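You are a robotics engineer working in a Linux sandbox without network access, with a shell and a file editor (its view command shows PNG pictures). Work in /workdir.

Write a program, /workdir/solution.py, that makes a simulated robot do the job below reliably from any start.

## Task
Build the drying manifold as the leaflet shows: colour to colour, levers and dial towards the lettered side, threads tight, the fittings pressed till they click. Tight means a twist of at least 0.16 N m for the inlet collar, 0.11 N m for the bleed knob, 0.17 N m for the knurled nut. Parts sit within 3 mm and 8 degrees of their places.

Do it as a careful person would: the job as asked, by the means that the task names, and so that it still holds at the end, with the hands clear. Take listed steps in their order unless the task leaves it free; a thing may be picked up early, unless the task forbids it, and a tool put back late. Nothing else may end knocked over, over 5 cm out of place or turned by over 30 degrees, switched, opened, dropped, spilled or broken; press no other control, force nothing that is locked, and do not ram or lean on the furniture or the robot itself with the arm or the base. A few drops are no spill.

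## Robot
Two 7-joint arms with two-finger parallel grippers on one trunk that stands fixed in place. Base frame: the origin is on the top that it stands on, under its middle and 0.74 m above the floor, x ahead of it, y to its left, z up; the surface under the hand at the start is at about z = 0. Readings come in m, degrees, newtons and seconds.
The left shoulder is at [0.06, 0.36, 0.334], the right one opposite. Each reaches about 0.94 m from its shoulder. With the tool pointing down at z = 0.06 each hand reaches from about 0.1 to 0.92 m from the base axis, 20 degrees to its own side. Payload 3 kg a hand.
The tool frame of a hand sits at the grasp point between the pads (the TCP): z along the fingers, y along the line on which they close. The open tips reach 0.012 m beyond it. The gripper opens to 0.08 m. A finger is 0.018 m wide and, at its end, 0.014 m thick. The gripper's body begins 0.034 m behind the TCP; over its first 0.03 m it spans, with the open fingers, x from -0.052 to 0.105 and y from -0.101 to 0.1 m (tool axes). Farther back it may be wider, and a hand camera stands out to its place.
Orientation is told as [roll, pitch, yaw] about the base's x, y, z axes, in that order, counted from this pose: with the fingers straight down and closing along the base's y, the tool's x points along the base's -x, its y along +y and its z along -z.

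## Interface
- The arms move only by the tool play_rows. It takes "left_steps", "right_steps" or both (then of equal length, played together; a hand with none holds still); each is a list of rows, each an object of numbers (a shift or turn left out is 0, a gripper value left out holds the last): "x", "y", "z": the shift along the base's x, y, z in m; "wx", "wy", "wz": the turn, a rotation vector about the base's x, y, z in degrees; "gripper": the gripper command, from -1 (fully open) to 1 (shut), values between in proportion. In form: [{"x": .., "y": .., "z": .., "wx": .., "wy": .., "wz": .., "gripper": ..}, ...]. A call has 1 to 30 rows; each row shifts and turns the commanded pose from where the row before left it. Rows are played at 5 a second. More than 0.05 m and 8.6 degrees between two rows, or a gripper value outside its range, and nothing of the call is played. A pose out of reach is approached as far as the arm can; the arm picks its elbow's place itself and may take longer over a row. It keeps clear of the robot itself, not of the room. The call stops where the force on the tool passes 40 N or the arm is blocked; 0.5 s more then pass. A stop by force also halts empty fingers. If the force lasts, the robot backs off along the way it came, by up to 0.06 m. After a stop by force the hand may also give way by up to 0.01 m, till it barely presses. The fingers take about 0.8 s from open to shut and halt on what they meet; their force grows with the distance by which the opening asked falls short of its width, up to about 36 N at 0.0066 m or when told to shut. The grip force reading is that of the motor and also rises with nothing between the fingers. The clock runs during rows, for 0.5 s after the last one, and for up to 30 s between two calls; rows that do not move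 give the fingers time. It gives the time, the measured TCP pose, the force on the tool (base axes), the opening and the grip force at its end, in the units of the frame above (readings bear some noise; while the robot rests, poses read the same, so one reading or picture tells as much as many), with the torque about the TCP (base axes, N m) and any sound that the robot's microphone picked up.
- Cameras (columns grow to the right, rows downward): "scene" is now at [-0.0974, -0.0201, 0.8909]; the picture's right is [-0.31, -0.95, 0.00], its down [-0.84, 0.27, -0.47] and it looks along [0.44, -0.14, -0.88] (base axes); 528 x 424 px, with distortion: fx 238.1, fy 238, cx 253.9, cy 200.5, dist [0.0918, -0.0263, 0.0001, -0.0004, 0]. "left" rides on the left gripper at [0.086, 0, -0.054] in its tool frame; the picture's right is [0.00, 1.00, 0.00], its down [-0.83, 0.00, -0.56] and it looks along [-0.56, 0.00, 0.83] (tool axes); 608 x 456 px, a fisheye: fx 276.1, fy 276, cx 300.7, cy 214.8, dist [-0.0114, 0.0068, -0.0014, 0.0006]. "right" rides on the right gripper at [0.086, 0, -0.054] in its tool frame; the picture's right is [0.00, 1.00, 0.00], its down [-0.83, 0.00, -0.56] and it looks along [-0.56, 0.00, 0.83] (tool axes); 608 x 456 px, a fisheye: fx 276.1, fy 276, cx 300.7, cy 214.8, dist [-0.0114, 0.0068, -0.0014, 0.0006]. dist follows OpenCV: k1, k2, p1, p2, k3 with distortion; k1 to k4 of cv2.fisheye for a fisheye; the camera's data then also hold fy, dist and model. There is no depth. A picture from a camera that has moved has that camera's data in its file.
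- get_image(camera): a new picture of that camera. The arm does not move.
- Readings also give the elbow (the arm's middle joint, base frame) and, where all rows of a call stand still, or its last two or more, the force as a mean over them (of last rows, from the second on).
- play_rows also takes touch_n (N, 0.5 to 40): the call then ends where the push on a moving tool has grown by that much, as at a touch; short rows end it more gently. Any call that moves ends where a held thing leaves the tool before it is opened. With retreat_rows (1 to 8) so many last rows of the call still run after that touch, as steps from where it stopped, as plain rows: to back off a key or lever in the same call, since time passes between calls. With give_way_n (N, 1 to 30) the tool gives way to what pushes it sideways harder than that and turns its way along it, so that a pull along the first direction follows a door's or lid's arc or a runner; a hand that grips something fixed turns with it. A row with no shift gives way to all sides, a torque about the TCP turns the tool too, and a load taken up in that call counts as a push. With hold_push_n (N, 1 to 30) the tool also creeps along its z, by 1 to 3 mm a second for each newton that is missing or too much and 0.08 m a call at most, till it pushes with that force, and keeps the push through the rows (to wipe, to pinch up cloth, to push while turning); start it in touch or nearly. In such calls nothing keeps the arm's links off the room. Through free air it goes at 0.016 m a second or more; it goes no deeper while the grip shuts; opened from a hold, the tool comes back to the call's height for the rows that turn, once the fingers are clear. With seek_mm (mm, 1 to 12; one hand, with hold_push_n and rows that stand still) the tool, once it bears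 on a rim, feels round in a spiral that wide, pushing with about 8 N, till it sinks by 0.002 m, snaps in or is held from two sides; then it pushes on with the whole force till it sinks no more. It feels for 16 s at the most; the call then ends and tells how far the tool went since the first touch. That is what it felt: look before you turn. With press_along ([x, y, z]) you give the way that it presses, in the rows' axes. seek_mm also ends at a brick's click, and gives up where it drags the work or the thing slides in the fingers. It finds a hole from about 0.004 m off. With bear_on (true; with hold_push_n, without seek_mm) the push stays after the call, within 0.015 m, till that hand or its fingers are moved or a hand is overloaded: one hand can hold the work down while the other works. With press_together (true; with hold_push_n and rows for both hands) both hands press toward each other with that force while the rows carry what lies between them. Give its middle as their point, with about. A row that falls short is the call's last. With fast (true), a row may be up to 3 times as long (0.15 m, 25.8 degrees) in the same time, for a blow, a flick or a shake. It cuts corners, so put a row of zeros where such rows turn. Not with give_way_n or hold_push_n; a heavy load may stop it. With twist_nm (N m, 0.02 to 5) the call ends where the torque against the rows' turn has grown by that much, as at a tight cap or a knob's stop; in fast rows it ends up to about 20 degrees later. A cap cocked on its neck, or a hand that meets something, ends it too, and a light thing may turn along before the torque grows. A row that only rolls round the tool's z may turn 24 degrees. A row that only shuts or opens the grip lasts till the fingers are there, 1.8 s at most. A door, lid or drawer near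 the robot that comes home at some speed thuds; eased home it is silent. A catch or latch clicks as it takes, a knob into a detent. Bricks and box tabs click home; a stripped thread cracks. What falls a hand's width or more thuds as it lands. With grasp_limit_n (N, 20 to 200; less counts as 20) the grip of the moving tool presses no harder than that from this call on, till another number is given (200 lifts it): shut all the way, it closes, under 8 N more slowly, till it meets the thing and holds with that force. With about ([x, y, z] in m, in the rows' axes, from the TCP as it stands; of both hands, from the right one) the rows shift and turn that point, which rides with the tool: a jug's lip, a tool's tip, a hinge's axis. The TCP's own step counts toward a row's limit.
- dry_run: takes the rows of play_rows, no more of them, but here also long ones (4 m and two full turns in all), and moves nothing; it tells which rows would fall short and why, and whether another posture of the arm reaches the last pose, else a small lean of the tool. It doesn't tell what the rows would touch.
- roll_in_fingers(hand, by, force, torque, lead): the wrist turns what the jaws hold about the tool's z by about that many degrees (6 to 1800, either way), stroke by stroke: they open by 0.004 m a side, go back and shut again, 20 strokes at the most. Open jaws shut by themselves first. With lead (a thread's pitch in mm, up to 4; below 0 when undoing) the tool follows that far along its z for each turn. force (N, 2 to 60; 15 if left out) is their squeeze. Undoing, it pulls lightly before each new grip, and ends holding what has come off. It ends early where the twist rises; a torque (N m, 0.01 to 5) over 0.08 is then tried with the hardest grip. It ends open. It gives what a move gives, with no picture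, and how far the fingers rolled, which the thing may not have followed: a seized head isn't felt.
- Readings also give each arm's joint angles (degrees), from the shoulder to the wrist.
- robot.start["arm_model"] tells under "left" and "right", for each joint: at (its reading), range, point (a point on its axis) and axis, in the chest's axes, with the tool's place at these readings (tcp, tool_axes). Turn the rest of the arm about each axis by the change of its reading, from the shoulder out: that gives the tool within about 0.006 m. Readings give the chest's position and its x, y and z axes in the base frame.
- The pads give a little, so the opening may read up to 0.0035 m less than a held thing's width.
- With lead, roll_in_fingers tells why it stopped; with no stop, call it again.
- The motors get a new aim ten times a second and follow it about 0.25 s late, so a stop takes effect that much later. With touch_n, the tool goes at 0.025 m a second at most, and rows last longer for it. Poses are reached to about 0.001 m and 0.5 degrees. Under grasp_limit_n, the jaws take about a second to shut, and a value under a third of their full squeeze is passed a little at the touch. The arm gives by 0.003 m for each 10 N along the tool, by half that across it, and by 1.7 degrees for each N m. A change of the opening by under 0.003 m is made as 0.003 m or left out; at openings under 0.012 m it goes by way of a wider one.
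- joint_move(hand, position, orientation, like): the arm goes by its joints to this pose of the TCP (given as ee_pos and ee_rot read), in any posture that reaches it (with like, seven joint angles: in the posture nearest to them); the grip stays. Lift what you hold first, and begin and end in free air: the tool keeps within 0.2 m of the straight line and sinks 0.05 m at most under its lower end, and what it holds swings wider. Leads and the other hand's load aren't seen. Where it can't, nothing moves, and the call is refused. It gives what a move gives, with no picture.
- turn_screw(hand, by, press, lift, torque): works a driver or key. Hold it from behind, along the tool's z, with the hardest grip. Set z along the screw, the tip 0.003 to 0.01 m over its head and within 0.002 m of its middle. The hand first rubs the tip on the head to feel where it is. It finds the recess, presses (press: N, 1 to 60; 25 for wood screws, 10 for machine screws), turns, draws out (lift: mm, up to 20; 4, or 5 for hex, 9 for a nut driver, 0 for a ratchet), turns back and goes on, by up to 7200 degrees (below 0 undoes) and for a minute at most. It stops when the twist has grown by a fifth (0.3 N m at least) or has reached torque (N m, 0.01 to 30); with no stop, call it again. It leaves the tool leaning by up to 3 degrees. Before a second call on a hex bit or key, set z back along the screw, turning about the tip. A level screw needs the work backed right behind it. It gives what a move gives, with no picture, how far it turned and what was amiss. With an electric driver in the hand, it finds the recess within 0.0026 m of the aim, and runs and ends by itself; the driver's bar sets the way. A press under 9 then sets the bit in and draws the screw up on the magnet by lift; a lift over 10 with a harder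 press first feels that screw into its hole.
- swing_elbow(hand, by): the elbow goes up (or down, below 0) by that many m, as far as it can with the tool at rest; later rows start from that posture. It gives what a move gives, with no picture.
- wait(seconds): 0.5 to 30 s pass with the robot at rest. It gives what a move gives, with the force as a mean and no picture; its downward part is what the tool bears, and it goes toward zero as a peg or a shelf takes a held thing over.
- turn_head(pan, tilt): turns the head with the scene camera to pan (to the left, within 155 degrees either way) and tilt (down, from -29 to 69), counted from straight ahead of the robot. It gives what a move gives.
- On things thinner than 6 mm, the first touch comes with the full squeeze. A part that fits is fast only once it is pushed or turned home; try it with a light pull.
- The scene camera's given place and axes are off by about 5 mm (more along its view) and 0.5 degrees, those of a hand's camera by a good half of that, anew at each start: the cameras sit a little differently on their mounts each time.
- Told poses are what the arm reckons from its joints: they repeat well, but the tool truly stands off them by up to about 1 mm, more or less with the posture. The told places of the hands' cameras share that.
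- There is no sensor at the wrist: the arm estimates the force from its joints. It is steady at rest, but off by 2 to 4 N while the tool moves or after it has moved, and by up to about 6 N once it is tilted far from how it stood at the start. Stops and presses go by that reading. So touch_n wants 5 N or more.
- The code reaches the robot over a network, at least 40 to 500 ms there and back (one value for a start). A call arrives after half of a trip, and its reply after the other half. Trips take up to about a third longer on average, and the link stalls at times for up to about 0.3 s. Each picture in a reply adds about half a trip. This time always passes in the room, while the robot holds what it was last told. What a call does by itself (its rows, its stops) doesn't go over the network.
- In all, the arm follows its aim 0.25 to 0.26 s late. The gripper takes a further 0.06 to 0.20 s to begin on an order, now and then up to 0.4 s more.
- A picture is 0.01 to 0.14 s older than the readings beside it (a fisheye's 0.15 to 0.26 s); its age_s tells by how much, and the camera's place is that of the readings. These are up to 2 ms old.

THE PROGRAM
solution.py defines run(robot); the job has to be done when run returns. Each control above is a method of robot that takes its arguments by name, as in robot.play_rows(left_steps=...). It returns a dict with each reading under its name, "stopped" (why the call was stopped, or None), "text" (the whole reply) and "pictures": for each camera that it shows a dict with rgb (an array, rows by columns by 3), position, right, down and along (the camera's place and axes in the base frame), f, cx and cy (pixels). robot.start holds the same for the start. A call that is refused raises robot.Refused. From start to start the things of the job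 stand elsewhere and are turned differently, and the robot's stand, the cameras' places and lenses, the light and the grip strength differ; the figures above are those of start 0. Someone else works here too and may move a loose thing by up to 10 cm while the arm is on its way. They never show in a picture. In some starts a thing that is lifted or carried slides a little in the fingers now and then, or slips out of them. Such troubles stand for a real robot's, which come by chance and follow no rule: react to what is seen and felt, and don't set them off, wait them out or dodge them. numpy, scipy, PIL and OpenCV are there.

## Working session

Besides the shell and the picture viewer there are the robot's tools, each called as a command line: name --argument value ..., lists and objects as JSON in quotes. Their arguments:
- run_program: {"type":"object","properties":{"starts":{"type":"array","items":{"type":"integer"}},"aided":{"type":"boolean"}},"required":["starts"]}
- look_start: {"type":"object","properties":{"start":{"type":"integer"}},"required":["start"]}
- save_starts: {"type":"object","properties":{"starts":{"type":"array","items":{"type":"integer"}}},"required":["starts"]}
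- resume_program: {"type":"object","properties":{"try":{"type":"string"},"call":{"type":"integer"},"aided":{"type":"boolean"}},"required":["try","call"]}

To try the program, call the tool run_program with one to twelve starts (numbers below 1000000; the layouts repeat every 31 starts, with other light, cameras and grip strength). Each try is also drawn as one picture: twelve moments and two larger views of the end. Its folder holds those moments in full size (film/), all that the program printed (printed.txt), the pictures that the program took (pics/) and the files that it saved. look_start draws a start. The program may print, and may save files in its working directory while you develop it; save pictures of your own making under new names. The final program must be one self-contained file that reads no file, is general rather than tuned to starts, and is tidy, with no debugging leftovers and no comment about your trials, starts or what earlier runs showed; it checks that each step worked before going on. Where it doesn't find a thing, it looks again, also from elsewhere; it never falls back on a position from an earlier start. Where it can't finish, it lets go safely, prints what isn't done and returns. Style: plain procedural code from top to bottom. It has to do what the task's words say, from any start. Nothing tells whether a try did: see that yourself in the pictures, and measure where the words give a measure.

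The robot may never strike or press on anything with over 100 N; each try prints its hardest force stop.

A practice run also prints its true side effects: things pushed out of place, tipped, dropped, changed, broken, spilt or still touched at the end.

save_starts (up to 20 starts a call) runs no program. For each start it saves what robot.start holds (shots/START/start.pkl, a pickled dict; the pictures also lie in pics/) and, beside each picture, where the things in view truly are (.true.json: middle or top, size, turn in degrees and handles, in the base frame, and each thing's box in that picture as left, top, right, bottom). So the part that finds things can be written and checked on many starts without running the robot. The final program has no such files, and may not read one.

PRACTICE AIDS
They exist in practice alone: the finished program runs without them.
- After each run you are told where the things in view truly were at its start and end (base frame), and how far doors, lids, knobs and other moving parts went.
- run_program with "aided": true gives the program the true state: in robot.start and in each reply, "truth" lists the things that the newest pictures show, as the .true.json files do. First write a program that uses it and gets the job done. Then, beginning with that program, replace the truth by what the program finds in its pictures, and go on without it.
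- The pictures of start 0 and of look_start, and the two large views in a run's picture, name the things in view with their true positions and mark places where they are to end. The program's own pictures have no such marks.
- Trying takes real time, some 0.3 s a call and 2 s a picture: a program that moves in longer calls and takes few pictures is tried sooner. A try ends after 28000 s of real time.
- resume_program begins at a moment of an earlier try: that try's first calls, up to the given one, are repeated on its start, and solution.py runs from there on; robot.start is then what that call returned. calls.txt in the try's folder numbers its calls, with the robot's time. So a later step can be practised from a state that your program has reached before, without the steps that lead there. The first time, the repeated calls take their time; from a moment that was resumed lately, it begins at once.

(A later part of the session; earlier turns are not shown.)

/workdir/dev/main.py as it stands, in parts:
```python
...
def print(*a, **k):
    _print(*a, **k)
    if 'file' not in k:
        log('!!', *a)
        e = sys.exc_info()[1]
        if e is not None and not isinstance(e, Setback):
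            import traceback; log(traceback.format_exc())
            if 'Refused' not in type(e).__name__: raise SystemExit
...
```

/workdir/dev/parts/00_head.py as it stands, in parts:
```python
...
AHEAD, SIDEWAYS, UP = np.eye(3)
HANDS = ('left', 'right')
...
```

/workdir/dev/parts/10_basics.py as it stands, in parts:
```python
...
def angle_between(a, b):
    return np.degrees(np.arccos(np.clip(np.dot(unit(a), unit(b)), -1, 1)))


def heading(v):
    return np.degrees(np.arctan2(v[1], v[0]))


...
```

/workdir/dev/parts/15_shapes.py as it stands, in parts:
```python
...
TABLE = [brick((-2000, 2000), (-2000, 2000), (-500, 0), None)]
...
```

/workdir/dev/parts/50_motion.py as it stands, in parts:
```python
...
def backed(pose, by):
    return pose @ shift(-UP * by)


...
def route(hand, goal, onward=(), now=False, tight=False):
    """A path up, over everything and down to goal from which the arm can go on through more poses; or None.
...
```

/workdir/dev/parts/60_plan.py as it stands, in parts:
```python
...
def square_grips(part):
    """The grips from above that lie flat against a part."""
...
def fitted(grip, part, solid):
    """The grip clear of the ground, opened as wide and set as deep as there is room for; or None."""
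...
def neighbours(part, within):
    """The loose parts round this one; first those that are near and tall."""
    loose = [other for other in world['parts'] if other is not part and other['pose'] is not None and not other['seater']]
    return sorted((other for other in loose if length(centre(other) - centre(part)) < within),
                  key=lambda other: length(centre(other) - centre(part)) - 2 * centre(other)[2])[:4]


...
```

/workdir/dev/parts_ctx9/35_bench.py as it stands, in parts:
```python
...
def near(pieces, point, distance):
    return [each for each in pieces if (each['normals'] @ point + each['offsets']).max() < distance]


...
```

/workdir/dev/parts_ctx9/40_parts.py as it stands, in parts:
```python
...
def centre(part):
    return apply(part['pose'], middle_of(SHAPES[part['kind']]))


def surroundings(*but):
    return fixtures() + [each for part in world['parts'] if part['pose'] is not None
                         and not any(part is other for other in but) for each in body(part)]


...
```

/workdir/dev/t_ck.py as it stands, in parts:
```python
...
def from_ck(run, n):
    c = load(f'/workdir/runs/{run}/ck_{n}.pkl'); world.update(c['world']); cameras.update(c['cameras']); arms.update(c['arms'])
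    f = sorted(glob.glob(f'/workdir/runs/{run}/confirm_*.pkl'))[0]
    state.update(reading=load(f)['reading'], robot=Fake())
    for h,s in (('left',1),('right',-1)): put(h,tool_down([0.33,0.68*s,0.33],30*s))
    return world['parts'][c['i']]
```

```bash
cd /workdir && python dev/lg.py 036_start161 | awk '/== mount 6/{f=1} f' | cut -c1-220 | head -42; echo; python dev/lg.py 036_start182 | awk '/== mount 3/{f=1} f' | grep -v ' tw ' | cut -c1-220 | head -60;  echo; python dev/lg.py 036_start184 | awk '/== mount 5/{f=1} f' | cut -c1-220 | head -40
```

```text
== mount 6 gauge call 863 t 1507 real 1557
 confirm gauge pic75 n2 0.73 at [500.3 -486.5 18.1] tilt 90 err [0.3 0.5 0.1] tt 90
 take gauge right foot w14 o28 cost 1.1 lean 0
 taken pic76 w14.9
 regard after pic78 0.39 at [380.8 14.3 230.2] tilt 48 err [0.8 -0.7 0.2] tt 45
 handed w17.8
 joints before [75. -30. -34. 154. 50. 25. -182.] [380.9 30.6 330.6]
 #903 joint_move l hand: left, position: [0.33, 0.68, 0.33], orientation: [0, 0, 30], like: [-20.0, -25.0, -28.0, 142.0, -13.0, 61.0, -9.0] p[329.7 680.5 329.9] f[2.1, 0.1, -1.3] w17.8
!! gauge: its seat is out of reach
 put down gauge w17.8
 #914 l row 4: touch p[259.7 83.9 54.1] f[3.0, 0.6, 1.2] w17.8
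 release rise -36.6
== mount 6 gauge call 919 t 1603 real 1622
 confirm gauge pic80 n2 0.73 nopose true [[0.259, 0.085, 0.033]]
 confirm gauge pic85 n2 0.30 nopose true [[0.259, 0.085, 0.033]]
 confirm gauge pic99 n2 0.38 nopose true [[0.259, 0.085, 0.033]]
!! gauge: not found
== mount 6 gauge call 1003 t 1758 real 1734
 joints before [-72. -24. 20. 142. 9. 61. -28.] [330.6 -680.2 330.2]
 #1018 joint_move r hand: right, position: [0.33, -0.68, 0.33], orientation: [0, 0, -30], like: [-20.0, -25.0, -28.0, 142.0, -13.0, 61.0, -9.0] p[330.2 -680.3 330.] f[-1.0, 1.8, 1.9] w79.9
 confirm gauge pic116 n2 0.36 nopose true [[0.259, 0.085, 0.033]]
 confirm gauge pic133 n2 0.34 nopose true [[0.259, 0.085, 0.033]]
 joints before [164. 49. -109. 127. 47. 78. 49.] [228.3 93.1 330.2]
 #1128 joint_move r hand: right, position: [0.33, -0.68, 0.33], orientation: [0, 0, -30], like: [-20.0, -25.0, -28.0, 142.0, -13.0, 61.0, -9.0] p[329.9 -680.3 330.7] f[-1.6, 3.3, 1.0] w79.9
 confirm gauge pic147 n2 0.35 nopose true [[0.259, 0.085, 0.033]]
!! gauge: not found
== mount 6 gauge call 1180 t 2097 real 2010
 confirm gauge pic164 n2 0.32 nopose true [[0.259, 0.085, 0.033]]
 confirm gauge pic181 n2 0.34 nopose true [[0.259, 0.085, 0.033]]
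 confirm gauge pic195 n2 0.32 nopose true [[0.259, 0.085, 0.033]]
!! gauge: not found
survey [gauge 0.38, green valve 0.47, blue tail 0.55] t 2487 real 2424
== mount 6 gauge call 1405 t 2487 real 2424
 confirm gauge pic214 n2 0.38 nopose true [[0.259, 0.085, 0.033]]
 confirm gauge pic219 n2 0.32 nopose true [[0.259, 0.085, 0.033]]
 confirm gauge pic233 n2 0.34 nopose true [[0.259, 0.085, 0.033]]
!! gauge: not found
== mount 6 gauge call 1491 t 2690 real 2607
 joints before [-152. 60. 117. 138. -51. 84. 21.] [328.1 -679.9 329.6]
 #1507 joint_move r hand: right, position: [0.33, -0.68, 0.33], orientation: [0, 0, -30], like: [-20.0, -25.0, -28.0, 142.0, -13.0, 61.0, -9.0] p[330.4 -679.7 330.1] f[-0.1, 4.2, 1.6] w79.9
 confirm gauge pic250 n2 0.31 nopose true [[0.259, 0.085, 0.033]]
 confirm gauge pic267 n2 0.33 nopose true [[0.259, 0.085, 0.033]]

== mount 3 nut call 364 t 684 real 683
 confirm nut pic50 n2 0.76 at [233.5 -273.3 18.6] tilt 0 err [0.5 -0.3 -0.4] tt 0
== free 3 nut call 372 t 701 real 695
 take nut left top w25 o39 cost 1.2 lean 15
 taken pic51 w23.8
 put down nut w23.8
 release rise -43.7
 confirm nut pic53 n2 0.71 at [275.3 14.2 18.6] tilt 0 err [0.3 0.2 -0.4] tt 0
 take nut right top w25 o39 cost 0.7 lean 0
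 taken pic54 w23.8
 regard after pic55 0.74 at [432.8 -130.4 115.9] tilt 0 err [-1.2 -0.4 0.9] tt 0
 #424 r row 8: touch p[432.5 -130.2 83.8] f[-0.3, 0.7, 2.2] w23.8
 #425 r hp7 p[432.4 -130.2 83.8] f[0.8, -1.0, 8.1] w23.8
 entered rise 9.3
 #426 r hp4, give_way_n: 4 p[432.4 -130.2 83.8] f[2.7, 0.3, 1.5] w23.8
 screwed True rolled 2193
 release rise -0.3
 inspect pic56 0.54 rise 1.9 at [432. -129.3 64.3] tilt 0 err [-1. 0.7 0.3] tt 0
== mount 4 nut call 539 t 1046 real 1006
 confirm nut pic58 n2 0.66 at [143.4 -267.3 9.6] tilt 180 err [1.4 -0.3 -0.4] tt 180
 take nut right foot w16 o30 cost 3.8 lean 45
!! nut: out of reach
== mount 4 nut call 562 t 1082 real 1024
 confirm nut pic60 n2 0.67 at [143.5 -267.1 9.6] tilt 180 err [1.5 -0.1 -0.4] tt 180
 take nut right foot w16 o30 cost 4.8 lean 45
!! nut: out of reach
== mount 4 nut call 584 t 1114 real 1041
 confirm nut pic62 n2 0.67 at [143.2 -266.9 9.6] tilt 180 err [1.2 0.1 -0.4] tt 180
 take nut right foot w16 o30 cost 5.8 lean 45
!! nut: out of reach
== mount 4 nut call 606 t 1145 real 1057
 confirm nut pic64 n2 0.64 at [143.2 -266.9 9.6] tilt 180 err [1.2 0.1 -0.4] tt 180
 take nut right foot w16 o30 cost 10.8 lean 45
!! nut: out of reach
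survey [knob 0.48] t 1250 real 1149
== mount 4 nut call 679 t 1250 real 1149
 confirm nut pic83 n2 0.66 at [143.4 -267.6 9.6] tilt 180 err [1.4 -0.6 -0.4] tt 180
 take nut right foot w16 o30 cost 11.8 lean 45
!! nut: out of reach
== mount 4 nut call 702 t 1318 real 1178
 confirm nut pic85 n2 0.66 at [143.2 -267.1 9.6] tilt 180 err [1.2 -0.1 -0.4] tt 180
 take nut right foot w16 o30 cost 12.8 lean 45
!! nut: out of reach
== mount 4 nut call 724 t 1350 real 1196
 confirm nut pic87 n2 0.66 at [143.7 -267. 9.6] tilt 180 err [1.7 0. -0.4] tt 180
== free 4 nut call 732 t 1362 real 1205
!! nut: no hand can get at it
!! Not done: nut, knob, gauge, stopper, stopper, red valve, blue valve, yellow valve, green valve, red tail, blue tail, yellow tail, green tail
cpu 169
== end call 739 t 1383 real 1218

== mount 5 knob call 580 t 1151 real 1195
 confirm knob pic52 n2 0.82 at [336.2 -475.3 25.] tilt 0 err [-0.8 -0.3 -1.] tt 0
== free 5 knob call 589 t 1170 real 1205
 take knob right top w26 o40 cost 1.3 lean 15
 taken pic53 w24.7
 put down knob w24.7
 release rise -28.7
 confirm knob pic55 n2 0.72 at [231.1 -30.7 21.3] tilt 0 err [0.1 -0.7 -0.7] tt 0
 take knob left top w26 o40 cost 0.0 lean 0
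!! knob: it is no longer there
== mount 5 knob call 630 t 1263 real 1254
 confirm knob pic58 n2 0.72 nopose true [[0.301, -0.019, 0.02]]
 confirm knob pic63 n2 0.31 nopose true [[0.301, -0.019, 0.02]]
 confirm knob pic77 n2 0.42 nopose true [[0.301, -0.019, 0.02]]
!! knob: not found
== mount 5 knob call 722 t 1483 real 1385
 confirm knob pic93 n2 0.30 nopose true [[0.301, -0.019, 0.02]]
 joints before [135. 38. -101. 122. 56. 70. 91.] [419.5 -53.1 330.8]
 #816 joint_move l hand: left, position: [0.33, 0.68, 0.33], orientation: [0, 0, 30], like: [-20.0, -25.0, -28.0, 142.0, -13.0, 61.0, -9.0] p[329.7 679.6 330.2] f[-1.0, 0.2, -0.1] w79.7
!! knob: not found
== mount 5 knob call 880 t 1884 real 1673
 joints before [135. 37. -101. 122. 54. 69. 92.] [420.4 -52.7 329.8]
 #911 joint_move l hand: left, position: [0.33, 0.68, 0.33], orientation: [0, 0, 30], like: [-20.0, -25.0, -28.0, 142.0, -13.0, 61.0, -9.0] p[330.1 680.3 330.4] f[-1.8, -0.2, -0.6] w79.7
 confirm knob pic147 n2 0.40 nopose true [[0.301, -0.019, 0.02]]
 joints before [-65. -23. 14. 142. 6. 61. -25.] [330.3 -680.6 330.]
 #990 joint_move r hand: right, position: [0.33, -0.68, 0.33], orientation: [0, 0, -30], like: [-20.0, -25.0, -28.0, 142.0, -13.0, 61.0, -9.0] p[329.8 -679.9 329.7] f[0.5, -0.2, 1.5] w79.9
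!! knob: not found
survey [knob 0.40, green valve 0.49] t 2349 real 2023
== mount 5 knob call 1085 t 2349 real 2023
!! knob: not found
== mount 5 knob call 1236 t 2737 real 2340
!! knob: not found
== mount 5 knob call 1387 t 3090 real 2667
 joints before [-69. -23. 18. 142. 8. 60. -26.] [329.4 -680.7 329.5]
 #1402 joint_move r hand: right, position: [0.33, -0.68, 0.33], orientation: [0, 0, -30], like: [-20.0, -25.0, -28.0, 142.0, -13.0, 61.0, -9.0] p[329.7 -679.9 330.2] f[1.0, -0.9, 3.0] w79.9
 confirm knob pic304 n2 0.31 nopose true [[0.301, -0.019, 0.02]]
!! knob: not found
 joints before [-82. -26. 30. 142. 14. 62. -32.] [329.1 679.2 330.4]
 #1547 joint_move l hand: left, position: [0.33, 0.68, 0.33], orientation: [0, 0, 30], like: [-20.0, -25.0, -28.0, 142.0, -13.0, 61.0, -9.0] p[329.6 679.9 329.8] f[-1.2, -0.5, 1.3] w79.7
!! Not done: knob, gauge, stopper, stopper, red valve, blue valve, yellow valve, green valve, red tail, blue tail, yellow tail, green tail
```

```bash
cd /workdir && cat dev/parts/40_parts.py dev/parts/30_fit.py; cat dev/t_view.py
```

```text
# ---------------------------------------------------------------- finding the parts

def family(kind):
    return kind.split()[-1]


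def postures(kind):
    """The ways in which a part can rest on a level surface, as rotations."""
    standing = {'valve': range(0, 360, 45), 'gauge': range(0, 180, 15), 'eye': range(0, 180, 10)}.get(family(kind), [0])
    ways = [turn(UP, yaw) for yaw in standing]
    if kind not in ('eye', 'gauge', 'filter'):
        ways += [turn(UP, yaw) @ turn(AHEAD, 180) for yaw in standing]
    rolls = (68, -68) if family(kind) == 'valve' else (0,)
    return ways + [turn(UP, yaw) @ turn(SIDEWAYS, 90) @ turn(UP, roll) for yaw in range(0, 360, 15) for roll in rolls]


def resting(shape, rotation, point):
    """The pose of a shape that is turned like this and rests on a level surface at point."""
    middle = apply(rotation, middle_of(shape))
    return shift(point - np.r_[middle[:2], apply(rotation, corners_of(shape))[:, 2].min()]) @ rotation


def body(part):
    return placed(SHAPES[part['kind']], part['pose'])


def centre(part):
    return apply(part['pose'], middle_of(SHAPES[part['kind']]))


def surroundings(*but):
    return fixtures() + [each for part in world['parts'] if part['pose'] is not None
                         and not any(part is other for other in but) for each in body(part)]


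def views_of(point, views, screens, count):
    """The nearest views that show the space round a point."""
    ring = point + np.array([(0, 0, 0), (0.012, 0, 0), (-0.012, 0, 0), (0, 0.012, 0), (0, -0.012, 0)])
    showing = [view for view in views if in_sight(view, ring, screens).sum() >= 3]
    return sorted(showing, key=lambda view: length(view['pose'][:3, 3] - point))[:count]


def salience(view, paint):
    """A map of where a part of this paint may be.

    Bare metal shows as a grey patch on something else, or as edges of several directions close together."""
    patches = painted(view, paint) / np.float32(255)
    if paint != 'steel':
        return patches
    dx, dy = (cv2.Sobel(view['tones'], cv2.CV_32F, *order) / 8 for order in ((1, 0), (0, 1)))
    damping = ((dx * dx + dy * dy).sum(axis=2) + 0.05 ** 2) * 255 / (cv2.dilate(painted(view, paint), np.ones((3, 3))) + 1.0)
    xx, xy, yy = (cv2.GaussianBlur((a * b).sum(axis=2) / damping, (0, 0), 7) for a, b in ((dx, dx), (dx, dy), (dy, dy)))
    alone = cv2.GaussianBlur(patches, (0, 0), 5) - 1.5 * cv2.GaussianBlur(patches, (0, 0), 24)
    return np.maximum(2 * (xx + yy - np.hypot(xx - yy, 2 * xy)), alone)


def supports():
    return placed(BOARD, world['board']) + placed(BLOCK_BODY, world['block'])


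def find_spots(views, paints, middle, half_x, half_y):
    """For each paint the points, a little above the surface, where a part of it may be."""
    grid = level_grid(middle, half_x, half_y, 3 * MM)
    solid = surroundings()
    ground = heights(solid, grid)
    grid[..., 2] = ground + 0.008
    free = ground <= heights(supports(), grid) + MM
    weights = [in_sight(view, grid.reshape(-1, 3), solid).reshape(free.shape) / length(grid - view['pose'][:3, 3]) ** 5
               for view in views]
    spots = {}
    for paint in paints:
        fused = sum(weight * sample(salience(view, paint), project(view, grid)) for view, weight in zip(views, weights))
        fused = cv2.GaussianBlur(np.float32(free * fused / (sum(weights) + 10)), (0, 0), 2.2)
        spots[paint] = grid[(fused >= cv2.dilate(fused, np.ones((11, 11)))) & (fused > 0.28)]
    return spots


def on_rack(level):
    return BOARD_TOP + MM < level < BLOCK_TOP - 0.01


def groundings(shape, pose):
    """The pose raised or lowered onto each surface that lies under the shape's middle; a stem may stand in a rack."""
    under = level_grid(apply(pose, shape[0]['corners'].mean(axis=0)), 3 * MM, 3 * MM, 5.9 * MM)
    grounds = set(heights(supports(), under).round(3).ravel())
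    if on_rack(max(grounds)) and pose[2, 2] > 0.9 and pose[2, 3] < max(grounds) - 4 * MM:
        grounds = [RACK_FLOOR]
    return [raised(pose, ground - apply(pose, corners_of(shape))[:, 2].min()) for ground in grounds]


def aimed(shape, pose, views, screens, span, floor=0.0):
    """A valve's pose spun by up to span degrees, so that its lever is above the floor and where the views show it."""
    if shape[-1]['paint'] != 'lever':
        return pose
    screens = screens + placed(shape[:1], pose)
    spins = [by for by in range(-span, span + 1, 5) if apply(pose @ turn(UP, by), shape[-1]['corners'])[:, 2].min() > floor - MM]
    return pose @ turn(UP, max(spins, key=lambda by: likeness(shape[-1:], pose @ turn(UP, by), views, screens)[0] - abs(by) / 1000))


def settle(shape, pose, views, screens):
    """Refines a resting part's pose; it leans only where it lies over a step and the views clearly show that."""
    sliding = (5 * MM, 5 * MM, 1e-6, 1e-3, 1e-3, 10)
    pose = refine(shape, pose, views, screens, sliding, (6, 4))
    pose = aimed(shape, pose, views, screens, 60, apply(pose, corners_of(shape))[:, 2].min())
    level = refine(shape, pose, views, screens, sliding, (3, 2))
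    inner = apply(pose, 0.9 * corners_of(shape) + 0.1 * middle_of(shape))
    if len(views) < 2 or np.ptp(heights(supports(), inner)) < MM:
        return level
    for reaches in ((6, 5, 5), (5, 4, 3, 2)):
        pose = refine(shape, pose, views, screens, (5 * MM, 5 * MM, 3 * MM, 10, 10, 10), reaches)
    margin = 0 if 0.05 < abs(level[2, 2]) < 0.998 else 0.11
    return pose if likeness(shape, pose, views, screens)[0] > likeness(shape, level, views, screens)[0] + margin else level


def belief(kind, pose, views, screens):
    """A find's likeness, less where it lies on the block or where the fingers have closed on nothing."""
    middle = apply(pose, middle_of(SHAPES[kind]))
    odd = heights(supports(), middle[None])[0] > BLOCK_TOP - MM or any(length(middle - miss) < 0.01 for miss in world['misses'])
    return likeness(SHAPES[kind], pose, views, screens)[0] - 0.15 * odd


def best_at(kind, spot, views, screens):
    """The likeliest pose of a part of this kind near a spot, with its likeness."""
    shape = SHAPES[kind]
    ground = heights(supports(), spot[None])[0]
    poses = [resting(shape, way, np.r_[spot[:2], ground]) for way in postures(kind)]
    if on_rack(ground):
        poses += [resting(shape, way, np.r_[spot[:2], RACK_FLOOR]) for way in postures(kind) if way[2, 2] > 0.9]
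    found = search(shape, poses, views[:2], screens, 3 * MM * (4 + int(size_of(shape) / 0.014)), 3 * MM)
    poses = [pose for _, pose in found[:5]] + [pose for _, pose in found[5:] if abs(pose[2, 2]) > 0.9][:3]
    if kind == 'gauge':
        poses += [pose @ turn(UP, 180) for pose in poses]
    found = search(shape, [each for pose in poses for each in groundings(shape, pose)], views[:3], screens, 9 * MM, 3 * MM)
    poses = [settle(shape, pose, views, screens) for score, pose in found[:3] if score > max(0.3, 0.8 * found[0][0])]
    return max([(belief(kind, pose, views, screens), pose) for pose in poses], key=lambda result: result[0], default=(0, None))


def paint_of(kind):
    return {'filter': 'black', 'eye': 'black', 'nut': 'steel', 'knob': 'steel', 'gauge': 'steel'}.get(kind, SHAPES[kind][0]['paint'])


def overlaps(part, pose):
    """Whether a part at this pose would lie inside the block, a cloth or another part of its paint."""
    unlike = [other for other in world['parts'] if paint_of(other['kind']) != paint_of(part['kind'])]
    solid = surroundings(part, *unlike)[len(BOARD):]
    return any(near(solid, each['corners'].mean(axis=0), -MM) for each in placed(SHAPES[part['kind']], pose))


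def find_parts(views, middle, half_x, half_y):
    """Gives a pose to each part without one that the views show in this area."""
    for metal in (False, True):
        kinds = sorted({part['kind'] for part in world['parts'] if part['pose'] is None
                        and (paint_of(part['kind']) == 'steel') == metal})
        finds = []
        for paint, spots in find_spots(views, set(map(paint_of, kinds)), middle, half_x, half_y).items():
            for spot in spots:
                screens = near(surroundings(), spot, 0.07)
                showing = views_of(spot + UP * 0.01, views, screens, 4)
                finds += [(*best_at(kind, spot, showing, screens), kind) for kind in kinds
                          if showing and paint_of(kind) == paint]
        for score, pose, kind in sorted(finds, key=lambda find: -find[0]):
            part = next((part for part in world['parts'] if part['kind'] == kind and part['pose'] is None), None)
            if part and score > LIKE_ENOUGH and not overlaps(part, pose):
                part.update(pose=pose, score=score)


# ---------------------------------------------------------------- fitting shapes to pictures

def outline(shape, eye, spacing):
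    """Points along the edges of a shape that show from eye, with their outward directions and their paints."""
    facing = frame(eye, middle_of(shape) - eye, (0.31, 0.53, 0.79))[:3, :3]
    points, along, owners = [], [], []
    for index, each in enumerate(shape):
        corners = each['corners']
        seen = (corners - eye) @ facing
        flat = seen[:, :2] * (seen[0, 2] / seen[:, 2:])
        loop = cv2.convexHull(np.float32(flat / MM), returnPoints=False)[:, 0]
        onward = np.roll(loop, -1)
        sides = length(flat[onward] - flat[loop])
        run = np.cumsum(sides)
        count = max(12, int(run[-1] / spacing))
        at = (np.arange(count) + 0.5) * run[-1] / count
        side = np.searchsorted(run, at)
        along.append((corners[onward] - corners[loop])[side])
        points.append(corners[onward[side]] - along[-1] * ((run[side] - at) / sides[side])[:, None])
        owners += [index] * count
    points = np.vstack(points)
    outward = unit(cross(np.vstack(along), points - eye))
    both = np.vstack([points - 0.4 * MM * outward, points + 0.9 * MM * outward])
    inside, outside = cast(shape, eye, both - eye)[0].reshape(2, -1)
    paints = np.array([each['paint'] for each in shape] + [''])
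    keep = (inside == owners) & (paints[inside] != paints[outside])
    return points[keep], outward[keep], paints[inside[keep]]


def solve(residual, give, drift):
    """The step that makes residual small, with outliers set aside; give and drift hold it near its origin."""
    first = residual(np.zeros(len(give)))
    slopes = np.stack([(residual(step * 1e-3) - first) / 1e-3 for step in np.diag(give)], axis=1)
    step = np.zeros(len(give))
    for scale in (4, 2, 1, 0.7, 0.7, 0.7):
        weighted = slopes.T / (1 + ((first + slopes @ step) / scale) ** 2)
        step = -np.linalg.solve(weighted @ slopes + 4 * np.eye(len(give)), weighted @ first + 4 * drift / give)
    return step * give


def nudge(step):
    """The pose change for three shifts (m) and three turns (degrees)."""
    return shift(step[:3]) @ turn(step[3:6], length(step[3:6]))


def marks(shape, pose, view, screens, spacing):
    """A shape's edge points in a view: in its own frame, as pixels, their normals, their paints, and the share hidden."""
    points, outward, paints = outline(shape, apply(inverse(pose), view['pose'][:3, 3]), spacing)
    paints[(paints == 'steel') & (abs(pose[2, 2]) < 0.5)] = 'face'
    keep = in_sight(view, apply(pose, points + MM * outward), screens)
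    pixels, beside = project(view, apply(pose, np.stack([points[keep], (points + 0.1 * MM * outward)[keep]])))
    return points[keep], pixels, unit(beside - pixels), paints[keep], (~keep).sum()


def edge_strength(view, paint, pixels, normals, margin):
    """How much these pixels look like the border of something of this paint, from 0 up."""
    inner, outer = pixels - margin * normals, pixels + margin * normals
    step = sample(view['tones'], outer) - sample(view['tones'], inner)
    kind = PAINTS[paint][5]
    strength = np.maximum(step.sum(axis=-1) / 1.73, 0) if kind == 'darker' else length(step)
    strength = strength * sample(painted(view, paint), inner - normals) / 255
    if kind == 'colour':
        strength = strength * (1 - sample(painted(view, paint), outer + normals) / 300)
    return strength


def edges(shape, pose, view, screens, reach):
    """The shape's edge points with the pixels where the view shows them, their normals and their weights."""
    points, pixels, normals, paints, _ = marks(shape, pose, view, screens, size_of(shape) / 30)
    offsets = np.arange(-reach, reach + 0.1, 0.5)
    weights = np.zeros(len(points))
    for paint in set(paints):
        own = paints == paint
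        across = normals[own][:, None]
        strength = edge_strength(view, paint, pixels[own][:, None] + offsets[:, None] * across, across, 1)
        best = (strength * (1 - 0.5 * (offsets / reach) ** 2)).argmax(axis=1)
        near = strength * (abs(offsets - offsets[best][:, None]) < 1.6)
        peak = np.maximum(near - 0.6 * near.max(axis=1, keepdims=True), 0)
        pixels[own] += across[:, 0] * (peak @ offsets / (peak.sum(axis=1) + 1e-9))[:, None]
        weights[own] = np.clip(near.max(axis=1) / 0.25 - 0.15, 0, 1) * min(1, PAINTS[paint][4])
    return points, pixels, normals, weights


def misfit(view, pose, found):
    points, pixels, normals, weights = found
    return ((project(view, apply(pose, points)) - pixels) * normals).sum(axis=1) * weights


def refine(shape, pose, views, screens, give, reaches=(6, 4, 3, 2), axes=np.eye(4)):
    """The pose moved so that the shape's edges meet those in the views.

    give tells how far it may go along and round each of the axes, in m and degrees."""
    about = shift(apply(pose, middle_of(shape)) - axes[:3, 3]) @ axes
    moved, drift = lambda step: about @ nudge(step) @ inverse(about) @ pose, np.zeros(6)
    for reach in reaches:
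        found = [edges(shape, moved(drift), view, screens, reach) for view in views]
        drift = drift + solve(lambda step: np.concatenate(
            [misfit(view, moved(drift + step), each) for view, each in zip(views, found)]), np.array(give), drift)
    return moved(drift)


def likeness(shape, pose, views, screens, shifts=np.zeros((1, 3)), slack=0.0):
    """How well the views show the shape at this pose, from 0 to 1, for each of the shifts."""
    middle = apply(pose, middle_of(shape))
    agreed, asked = np.zeros(len(shifts)), 12.0
    for view in views:
        _, pixels, normals, paints, hidden = marks(shape, pose, view, screens, size_of(shape) / 14)
        agreed, asked = agreed + 0.15 * hidden, asked + 0.5 * hidden
        slide = project(view, middle + shifts) - project(view, middle)
        margin = 1.5 + slack * view['f'] / length(middle - view['pose'][:3, 3])
        for paint in set(paints):
            own = paints == paint
            spots = pixels[own] + slide[:, None]
            along = normals[own] @ [[0, 1], [-1, 0]] * margin
            clutter = length(sample(view['tones'], spots + along) - sample(view['tones'], spots - along))
            strength = edge_strength(view, paint, spots, normals[own], margin) - 0.6 * clutter
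            agreed += PAINTS[paint][4] * np.clip(strength / 0.3, 0, 1).sum(axis=1)
            asked += PAINTS[paint][4] * own.sum()
    return agreed / asked


def search(shape, poses, views, screens, span, step):
    """For each pose the best of its shifts on a level grid, with its likeness; the best first."""
    line = np.arange(-span, span + step / 2, step)
    shifts = np.array([(x, y, 0) for x in line for y in line])
    results = []
    for pose in poses:
        scores = likeness(shape, pose, views, screens, shifts, step / 2)
        results.append((scores.max(), shift(shifts[scores.argmax()]) @ pose))
    return sorted(results, key=lambda result: -result[0])
exec(open('/workdir/dev/lib.py').read())
# usage: t_view.py run/confirm_NNN ... : both views with all modelled things drawn
ims=[]
for a in sys.argv[1:]:
    d=load(f'/workdir/runs/{a}.pkl'); world.update(d['world']); cameras.update(d['cameras']); p=world['parts'][d['i']]
    c=centre(p) if p['pose'] is not None else p['last']
    for v in d['views'][:2]:
        im,M=crop(v,c,105,2.2)
        draw(im,M,v,BOARD,world['board'],(0,255,255),placed(BLOCK_BODY,world['block'])); draw(im,M,v,BLOCK_BODY,world['block'],(0,255,255))
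        for o in world['parts']:
            if o['pose'] is not None and length(centre(o)-c)<0.12: draw(im,M,v,SHAPES[o['kind']],o['pose'],(255,0,255) if o is p else (0,255,0))
        ims.append(label(im,a))
save('/tmp/a.png',tile(ims,2 if len(ims)<5 else 4))
```

```bash
cd /workdir && export OMP_NUM_THREADS=1 OPENBLAS_NUM_THREADS=1 && ls runs/036_start184/*.pkl | xargs -n1 basename | tr '\n' ' '; python dev/t_view.py 036_start161/confirm_080 036_start184/confirm_058; cat dev/lib.py; cat dev/parts/15_shapes.py
```

```text
ck_102.pkl ck_1085.pkl ck_1236.pkl ck_134.pkl ck_1387.pkl ck_147.pkl ck_180.pkl ck_256.pkl ck_288.pkl ck_435.pkl ck_580.pkl ck_589.pkl ck_630.pkl ck_69.pkl ck_722.pkl ck_880.pkl confirm_019.pkl confirm_022.pkl confirm_025.pkl confirm_027.pkl confirm_032.pkl confirm_037.pkl confirm_042.pkl confirm_047.pkl confirm_052.pkl confirm_055.pkl confirm_058.pkl confirm_063.pkl confirm_077.pkl confirm_093.pkl confirm_147.pkl confirm_304.pkl inspect_030.pkl inspect_035.pkl inspect_040.pkl inspect_045.pkl inspect_050.pkl regard_029.pkl regard_034.pkl regard_039.pkl regard_044.pkl regard_049.pkl import glob, pickle, sys, os, re, time
for _f in sorted(glob.glob('/workdir/dev/parts/*.py')):
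    exec(compile(open(_f).read(), _f, 'exec'))
def surveys():
    out = {}
    for f in sorted(glob.glob('/workdir/runs/*/survey.pkl')):
        if '/010_' in f: continue
        out[int(re.search(r'start(\d+)', f).group(1))] = f
    return dict(sorted(out.items()))
def load(p): return pickle.load(open(p, 'rb'))
def save(p, im): cv2.imwrite(p, np.ascontiguousarray(im[..., ::-1]) if im.ndim == 3 else im)
def tile(ims, cols):
    h = max(i.shape[0] for i in ims); w = max(i.shape[1] for i in ims)
    out = np.zeros((h * ((len(ims) + cols - 1) // cols), w * cols, 3), np.uint8)
    for k, i in enumerate(ims):
        out[(k // cols) * h:(k // cols) * h + i.shape[0], (k % cols) * w:(k % cols) * w + i.shape[1]] = i if i.ndim == 3 else i[..., None]
    return out
def crop(view, centre, half, zoom, image=None):
    c = project(view, np.array(centre, float))
    M = np.array([[zoom, 0, (half - c[0]) * zoom], [0, zoom, (half - c[1]) * zoom]])
    return cv2.warpAffine(view['rgb'] if image is None else image, M, (int(2 * half * zoom),) * 2, flags=cv2.INTER_CUBIC), M
def label(im, text):
    cv2.putText(im, text, (2, 11), 0, 0.4, (0, 0, 0), 3); cv2.putText(im, text, (2, 11), 0, 0.4, (255, 255, 0), 1); return im
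def draw(im, M, view, shape, pose, colour=(0, 255, 0), screens=()):
    _, px, n, p, _ = marks(shape, pose, view, screens, size_of(shape) / 25)
    for q in px @ M[:, :2].T + M[:, 2]: cv2.circle(im, tuple(np.int32(q * 16)), 10, colour, -1, cv2.LINE_AA, 4)
    return im
def fresh(d):
    for c in cameras.values(): c['mount'] = np.zeros(6); c['gains'] = np.ones(3, np.float32)
    world.update(cloths=[], parts=[], misses=[])
    for v in d['views']:
        if 'hand' not in v: v['hand'] = placed(hand_shape(v['opening'])[:3], v['tool']) if v['camera'] in HANDS else []
        develop(v)
    state['reading'] = d['start']; read_arms(d['start'])
np.set_printoptions(suppress=True, linewidth=200, precision=2)
def cached(k):
    d = load(surveys()[k]); fresh(d); c = load(f'/workdir/dev/cache/{k}.pkl')
    cameras.update(c['cameras']); world.update(block=c['block'], board=c['board'])
    for v in d['views']: develop(v)
    return d
KINDS = ['filter', 'collar', 'eye', 'nut', 'nut', 'knob', 'gauge', 'stopper', 'stopper'] + [c + ' valve' for c in COLOURS] + [c + ' tail' for c in COLOURS]
NAMES = {'filter': 'pleated filter', 'collar': 'inlet collar', 'eye': 'hanging eye', 'nut': 'knurled nut', 'knob': 'bleed knob', 'gauge': 'pressure gauge', 'stopper': 'blanking stopper'}
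def true_of(part, truth):
    n = NAMES.get(part['kind'], part['kind'].replace('tail', 'hose tail'))
    ts = [t for t in truth if t['name'] == n]
    if not ts: return None
    return ts[0] if part['pose'] is None else min(ts, key=lambda t: np.linalg.norm(centre(part) - t['centre']))


# ---------------------------------------------------------------- shapes, as lists of convex pieces (sizes in mm)

def piece(corners, paint):
    corners = np.asarray(corners, float) * MM
    planes = np.unique(ConvexHull(corners).equations.round(6), axis=0)
    return dict(corners=corners, normals=planes[:, :3], offsets=planes[:, 3], paint=paint)


def brick(xs, ys, zs, paint):
    return piece([(x, y, z) for x in xs for y in ys for z in zs], paint)


def drum(radius, ends, paint, at=(0, 0), axis=2):
    """A cylinder along one of the three axes; with a radius for each level, it tapers."""
    angles = np.radians(np.arange(9, 360, 18))
    ring = 1.006 * np.c_[np.cos(angles), np.sin(angles)]
    return piece(np.vstack([np.insert(at + ring * size, axis, end, axis=1) for size, end in np.broadcast(radius, ends)]), paint)


def disc(radius, level, paint, at=(0, 0), axis=2):
    return drum(radius, (level - 0.05, level + 0.05), paint, at, axis)


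def placed(shape, pose):
    moved = []
    for each in shape:
        normals = each['normals'] @ pose[:3, :3].T
        moved.append(dict(each, corners=apply(pose, each['corners']), normals=normals,
                          offsets=each['offsets'] - normals @ pose[:3, 3]))
    return moved


def corners_of(shape):
    return np.vstack([each['corners'] for each in shape])


def middle_of(shape):
    corners = corners_of(shape)
    return (corners.min(axis=0) + corners.max(axis=0)) / 2


def size_of(shape):
    return min(length(np.ptp(corners_of(shape), axis=0)), 0.1)


def cast(shape, origin, directions):
    """For each ray the piece that it meets first (-1 for none) and how far off that is."""
    nearest, met = np.full(len(directions), 9.0), np.full(len(directions), -1)
    for index, each in enumerate(shape):
        slope = each['normals'] @ directions.T + 1e-12
        reach = -(each['normals'] @ origin + each['offsets'])[:, None] / slope
        enter = np.where(slope < 0, reach, -9).max(axis=0)
        hit = (enter < np.where(slope > 0, reach, 9).min(axis=0)) & (enter > 0) & (enter < nearest)
        nearest[hit], met[hit] = enter[hit], index
    return met, nearest


def separations(one, two):
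    """For each piece of one shape how far each piece of the other lies outside its farthest face."""
    beyond = np.vstack([each['normals'] for each in one]) @ corners_of(two).T
    beyond = np.minimum.reduceat(beyond, np.cumsum([0] + [len(each['corners']) for each in two[:-1]]), axis=1)
    beyond += np.concatenate([each['offsets'] for each in one])[:, None]
    return np.maximum.reduceat(beyond, np.cumsum([0] + [len(each['normals']) for each in one[:-1]]), axis=0)


def clearance(one, two):
    """The least gap between two shapes, below 0 where they overlap."""
    return np.maximum(separations(one, two), separations(two, one).T).min()


FINGERS = [piece([(x * half, side * y, z) for x in (1, -1) for half, thick, z in ((9, 14, 12), (10.5, 27, -34))
                  for y in (0, thick)], None) for side in (1, -1)]
PALM = [piece([(x * half, y, z) for x in (1, -1) for y in (-101, 101) for half, z in ((20, -34), (30, -60), (32, -100))], None),
        brick((-52, -20), (-18, 18), (-48, -84), None),
        piece([(x, y, z) for y in (-16, 16) for x, z in ((98, -48), (111, -68), (75, -62), (90, -100))], None),
        piece([(x, y, z) for y in (-10, 10) for x, z in ((82, -65), (28, -87), (28, -102), (85, -80))], None),
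        drum(48, (-100, -260), None)]


def hand_shape(opening):
    return placed(FINGERS[:1], shift(SIDEWAYS * opening / 2)) + placed(FINGERS[1:], shift(-SIDEWAYS * opening / 2)) + PALM


PORTS = [('red', 120), ('blue', 72), ('black', 24), ('yellow', -24), ('black', -72), ('green', -120)]
PORT_ROW, BACK_ROW = -38, 28
BORE, STUDS, GAUGE_HOLE, KNOB_HOLE = 112, (50, -34), -78, -124
BLOCK_TOP, BOARD_TOP, RACK_FLOOR = 49 * MM, 9 * MM, 12 * MM
LIKE_ENOUGH, SURE = 0.3, 0.4

BLOCK_BODY = [brick((-64, 64), (-150, 150), (-40, -0.1), 'orange')]
BLOCK_FACE = BLOCK_BODY + [disc(15, 0, colour, (PORT_ROW, y)) for colour, y in PORTS]
BLOCK = BLOCK_FACE + [drum(23.5, (0, 8), 'black', (BACK_ROW, BORE))] + [
    drum(2.4, (0, 21), 'mirror', (BACK_ROW, y)) for y in STUDS]
BOARD = [brick((-169, 169), (-317, 317), (-9, 0), 'wood'),
         brick((-47, 55), (166, 310), (0, 16), 'rack'), brick((-40, 55), (-314, -170), (0, 16), 'rack')]
TABLE = [brick((-2000, 2000), (-2000, 2000), (-500, 0), None)]
LEAFLET = [piece([(x, y, z) for y in (-213, 213) for x, z in ((171, -9), (326, 262), (335, 262), (335, -9))], None)]
ARM_FOOT = [drum(62, (0, 400), None), piece([(x, y * side, z) for side in (1, -1) for x, y, z in (
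    (74, 30, 0), (45, 72, 0), (-150, 97, 0), (62, 25, 140), (25, 62, 140), (-150, 70, 110))], None)]


def valve(colour):
    return [drum(10, (13, 48), colour), drum(5.8, (0, 13), colour), brick((14.5, 18), (-3.5, 3.5), (16.5, 38.5), 'lever')]


def tail(colour):
    return [drum(8.5, (13, 26), colour), drum((4, 4.6, 4.6), (0, 2.5, 13), colour), drum((6, 6, 4.2), (26, 40, 46), colour)]


SHAPES = {
    'filter': [drum(17.5, (3, 39), 'pleats'), drum(18, (0, 3), 'black'), drum(18, (39, 42), 'black')],
    'collar': [drum(28, (0, 33), 'black'), drum(17, (33, 50), 'black')],
    'eye': [brick((-13, 13), (-56, 56), (0, 4), 'slate'), brick((-8, 8), (-19, 19), (44, 56), 'black')]
    + [brick((-8, 8), (y - 3, y + 3), (4, 44), 'black') for y in (-16, 16)]
    + [disc(4, 4, 'gap', (0, y)) for y in (-42, 42)],
    'nut': [drum(12.5, (7, 19), 'mirror'), drum(8, (0, 7), 'mirror'), disc(12.5, 19, 'steel'), disc(12.5, 7, 'steel'),
            disc(8, 0, 'steel'), disc(3, 19.1, 'hole'), disc(3, -0.1, 'hole')],
    'knob': [drum(13, (12, 26), 'mirror'), drum(3.5, (0, 12), 'brass'), disc(13, 26, 'white'), disc(13, 12, 'white')],
    'gauge': [drum(20, (-9, 9), 'mirror', (0, 45), 0), drum(7, (13, 26), 'brass'), drum(5, (0, 13), 'brass'),
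              disc(20, 9, 'face', (0, 45), 0), disc(20, -9, 'face', (0, 45), 0), disc(2.2, 9.2, 'hole', (0, 45), 0)],
    'stopper': [drum(10, (13, 28), 'black'), drum(5.8, (0, 13), 'black')]}
COLOURS = [colour for colour, _ in PORTS if colour != 'black']
SHAPES.update({colour + ' valve': valve(colour) for colour in COLOURS})
SHAPES.update({colour + ' tail': tail(colour) for colour in COLOURS})
```

View /tmp/a.png

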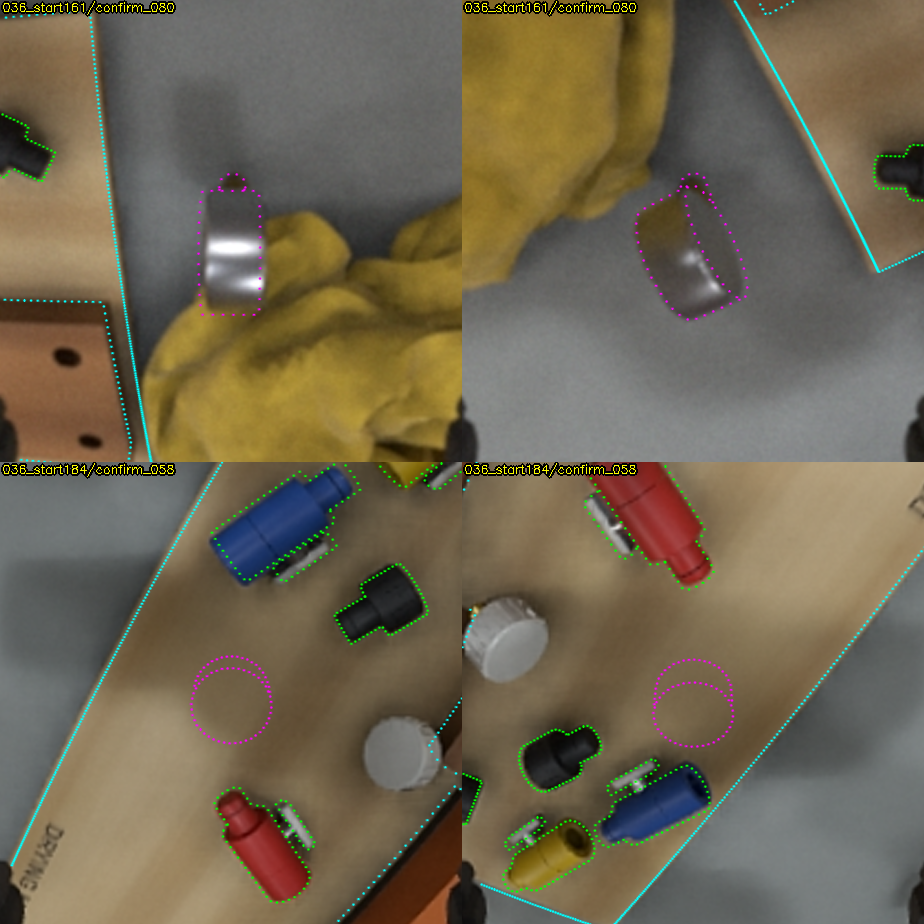

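```bash
cd /workdir && sed -n '279,291p' runs/036_start161/log.txt | cut -c1-330; awk '/== mount 4/{n++} n==1' runs/036_start182/log.txt | cut -c1-260 | head -20; grep -n 'dry_run' runs/036_start161/calls.txt | sed -n '1,3p' | cut -c1-300; sed -n '895,912p' runs/036_start161/calls.txt | cut -c1-200; sed -n '540,563p' runs/036_start182/calls.txt | cut -c1-200
```

```text
== mount 6 gauge call 863 t 1507 real 1557
 confirm gauge pic75 n2 0.73 at [ 500.3 -486.5   18.1] tilt 90 err [0.3 0.5 0.1] true tilt 90
 take gauge right foot w14 o28 cost 1.1 lean 0
  taken pic76 w14.9
  regard before at [380.4  16.2 231. ] tilt 45 err [0.4 1.2 1. ] true tilt 45
  regard after pic78 0.39 at [380.8  14.3 230.2] tilt 48 err [ 0.8 -0.7  0.2] true tilt 45
  handed w17.8
   joints before [  75.  -30.  -34.  154.   50.   25. -182.] [380.9  30.6 330.6]
   #903 joint_move l {'hand': 'left', 'position': [0.33, 0.68, 0.33], 'orientation': [0, 0, 30], 'like': [-20.0, -25.0, -28.0, 142.0, -13.0, 61.0, -9.0]} {} p[329.7 680.5 329.9] f[2.1, 0.1, -1.3] m0.08 w17.8
!! gauge: its seat is out of reach
  put down gauge w17.8
   #914 play_rows l  {'stopped': "stopped in row 4 (left hand): the force on the tool changed by as much as was asked; the commanded pose now lies on the row's line, as far along as the tool got", 'stopped in row 4 (left hand)': "the force on the tool changed by as much as was asked; the commanded pose now lies on the row's line
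  release rise -36.6
== mount 4 nut call 539 t 1046 real 1006
 confirm nut pic58 n2 0.66 at [ 143.4 -267.3    9.6] tilt 180 err [ 1.4 -0.3 -0.4] true tilt 180
 take nut right foot w16 o30 cost 3.8 lean 45
   dry_run: right hand would fall short: row 9 (row 9: the arm would meet the robot's body; short by 0.025 m and 0.0 degrees; no clear posture reaches the last po
   dry_run: right hand would fall short: row 9 (row 9: the arm would meet the robot's body; short by 0.025 m and 0.0 degrees; no clear posture reaches the last po
!! nut: out of reach
1:1 0.1 s dry_run
3:3 5.2 s dry_run
5:5 6.7 s dry_run
895 1557.4 s play_rows
896 1558.6 s play_rows
897 1559.8 s play_rows
898 1561.2 s play_rows
899 1561.4 s dry_run
900 1567.0 s play_rows
901 1567.1 s dry_run
902 1568.6 s play_rows
903 1573.4 s joint_move
904 1574.9 s play_rows
905 1575.0 s dry_run
906 1576.8 s play_rows
907 1577.0 s dry_run
908 1577.1 s dry_run
909 1577.3 s dry_run
910 1577.4 s dry_run
911 1584.0 s play_rows
912 1588.8 s play_rows
540 1047.2 s dry_run
541 1051.6 s play_rows
542 1051.9 s dry_run
543 1058.1 s play_rows
544 1058.3 s get_image
545 1059.0 s dry_run
546 1059.3 s dry_run
547 1062.6 s play_rows
548 1062.9 s get_image
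549 1063.9 s dry_run
550 1064.2 s dry_run
551 1064.7 s dry_run
552 1065.0 s dry_run
553 1071.8 s play_rows
554 1073.9 s play_rows
555 1074.3 s dry_run
556 1074.6 s dry_run
557 1076.2 s play_rows
558 1076.4 s dry_run
559 1078.4 s play_rows
560 1080.0 s play_rows
561 1080.2 s dry_run
562 1082.2 s play_rows
563 1083.1 s dry_run
```

```bash
cd /workdir && export OMP_NUM_THREADS=1 OPENBLAS_NUM_THREADS=1 && cat dev/t_ck.py; cat dev/ed.py; cat dev/parts/35_bench.py | sed -n '/^def fixtures/,/^def sight_kit/p' | head -40
```

```text
exec(open('/workdir/dev/t_plan.py').read().split("if __name__")[0])
def from_ck(run, n):
    c = load(f'/workdir/runs/{run}/ck_{n}.pkl'); world.update(c['world']); cameras.update(c['cameras']); arms.update(c['arms'])
    f = sorted(glob.glob(f'/workdir/runs/{run}/confirm_*.pkl'))[0]
    state.update(reading=load(f)['reading'], robot=Fake())
    for h,s in (('left',1),('right',-1)): put(h,tool_down([0.33,0.68*s,0.33],30*s))
    return world['parts'][c['i']]
P='/workdir/dev/parts/'
def sub(path, a, b, new):
    path=path if path.startswith('/') else P+path.removesuffix('.py')+'.py'
    s=open(path).read(); i=s.index(a); j=s.index(b,i+1) if b else len(s)
    open(path,'w').write(s[:i]+new+s[j:])
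def rep(path, a, b, n=1):
    path=path if path.startswith('/') else P+path.removesuffix('.py')+'.py'
    s=open(path).read(); assert s.count(a)>=1, 'not found: '+a[:60]
    assert n!=1 or s.count(a)==1, 'ambiguous: '+a[:60]
    open(path,'w').write(s.replace(a,b))
def fixtures():
    """Everything that stands on the table, but for the parts."""
    return (placed(BOARD + LEAFLET, world['board']) + placed(BLOCK, world['block']) + world['cloths']
            + [each for hand in HANDS for each in placed(ARM_FOOT, shift(arms[hand]['points'][0] * (1, 1, 0)))])


def near(pieces, point, distance):
    return [each for each in pieces if (each['normals'] @ point + each['offsets']).max() < distance]


def heights(pieces, points):
    """The height of the topmost piece over each point; 0 where there is only the table."""
    top = np.zeros(points.shape[:-1])
    for each in pieces:
        low, high = each['corners'].min(axis=0), each['corners'].max(axis=0)
        over = (points[..., 0] >= low[0]) & (points[..., 0] <= high[0]) & (points[..., 1] >= low[1]) & (points[..., 1] <= high[1])
        rise = each['normals'][:, 2:] + 1e-9
        level = -(each['normals'][:, :2] @ points[over][:, :2].T + each['offsets'][:, None]) / rise
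        upper = np.where(rise > 0, level, 9).min(axis=0)
        top[over] = np.maximum(top[over], upper * (upper > np.where(rise < 0, level, -9).max(axis=0)))
    return top


def gathered(views, image_of, points, screens=()):
    """What each view shows at these points, NaN where it doesn't show them."""
    flat = points.reshape(-1, 3)
    layers = []
    for view in views:
        values = np.float32(sample(image_of(view), project(view, points)))
        values[~in_sight(view, flat, screens).reshape(points.shape[:-1])] = np.nan
        layers.append(values)
    return np.ma.masked_invalid(layers)


def find_cloths(pair):
    """Convex pieces round the large coloured things beside the board, from two views taken side by side."""
    grid = level_grid(pair[0]['pose'][:3, 3] * (1, 1, 0), 0.26, 0.2, 4 * MM)
    levels, unlike = np.arange(0, 0.11, 3 * MM), []
    for level in levels:
        one, two = gathered(pair, lambda view: view['detail'], grid + UP * level).filled(0)
```

```bash
cd /workdir && export OMP_NUM_THREADS=1 OPENBLAS_NUM_THREADS=1 && cat > /tmp/t1.py <<'E'
exec(open('/workdir/dev/t_ck.py').read())
p=from_ck('036_start182',562); p['tried']=[]
print(centre(p), [(o['kind'],(centre(o)*1000).round()) for o in neighbours(p,0.15)])
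solid=near(surroundings(p),centre(p),0.25)+TABLE
for g in square_grips(p):
    f=fitted(g,p,solid)
    if f:
        goal=p['pose']@f['pose']; z=goal[:3,2]
        out=[]
        for h in HANDS:
            r=route(h,backed(goal,0.05),[goal])
            if r: out.append(h)
        if out or 0: print(g['end'],'lean',round(angle_between(z,-UP)),'az',round(heading(-z)),'cam up' if goal[2,0]>0 else 'cam down',f"cost {f['cost']:.1f}",out)
E
python /tmp/t1.py
```

```text
[ 0.14 -0.27  0.01] []
foot lean 45 az 89 cam up cost 0.0 ['right']
foot lean 45 az 74 cam up cost 0.0 ['right']
foot lean 45 az 59 cam up cost 0.0 ['right']
foot lean 45 az 44 cam up cost 0.0 ['right']
foot lean 45 az 29 cam up cost 0.0 ['right']
foot lean 45 az 14 cam up cost 0.0 ['right']
```

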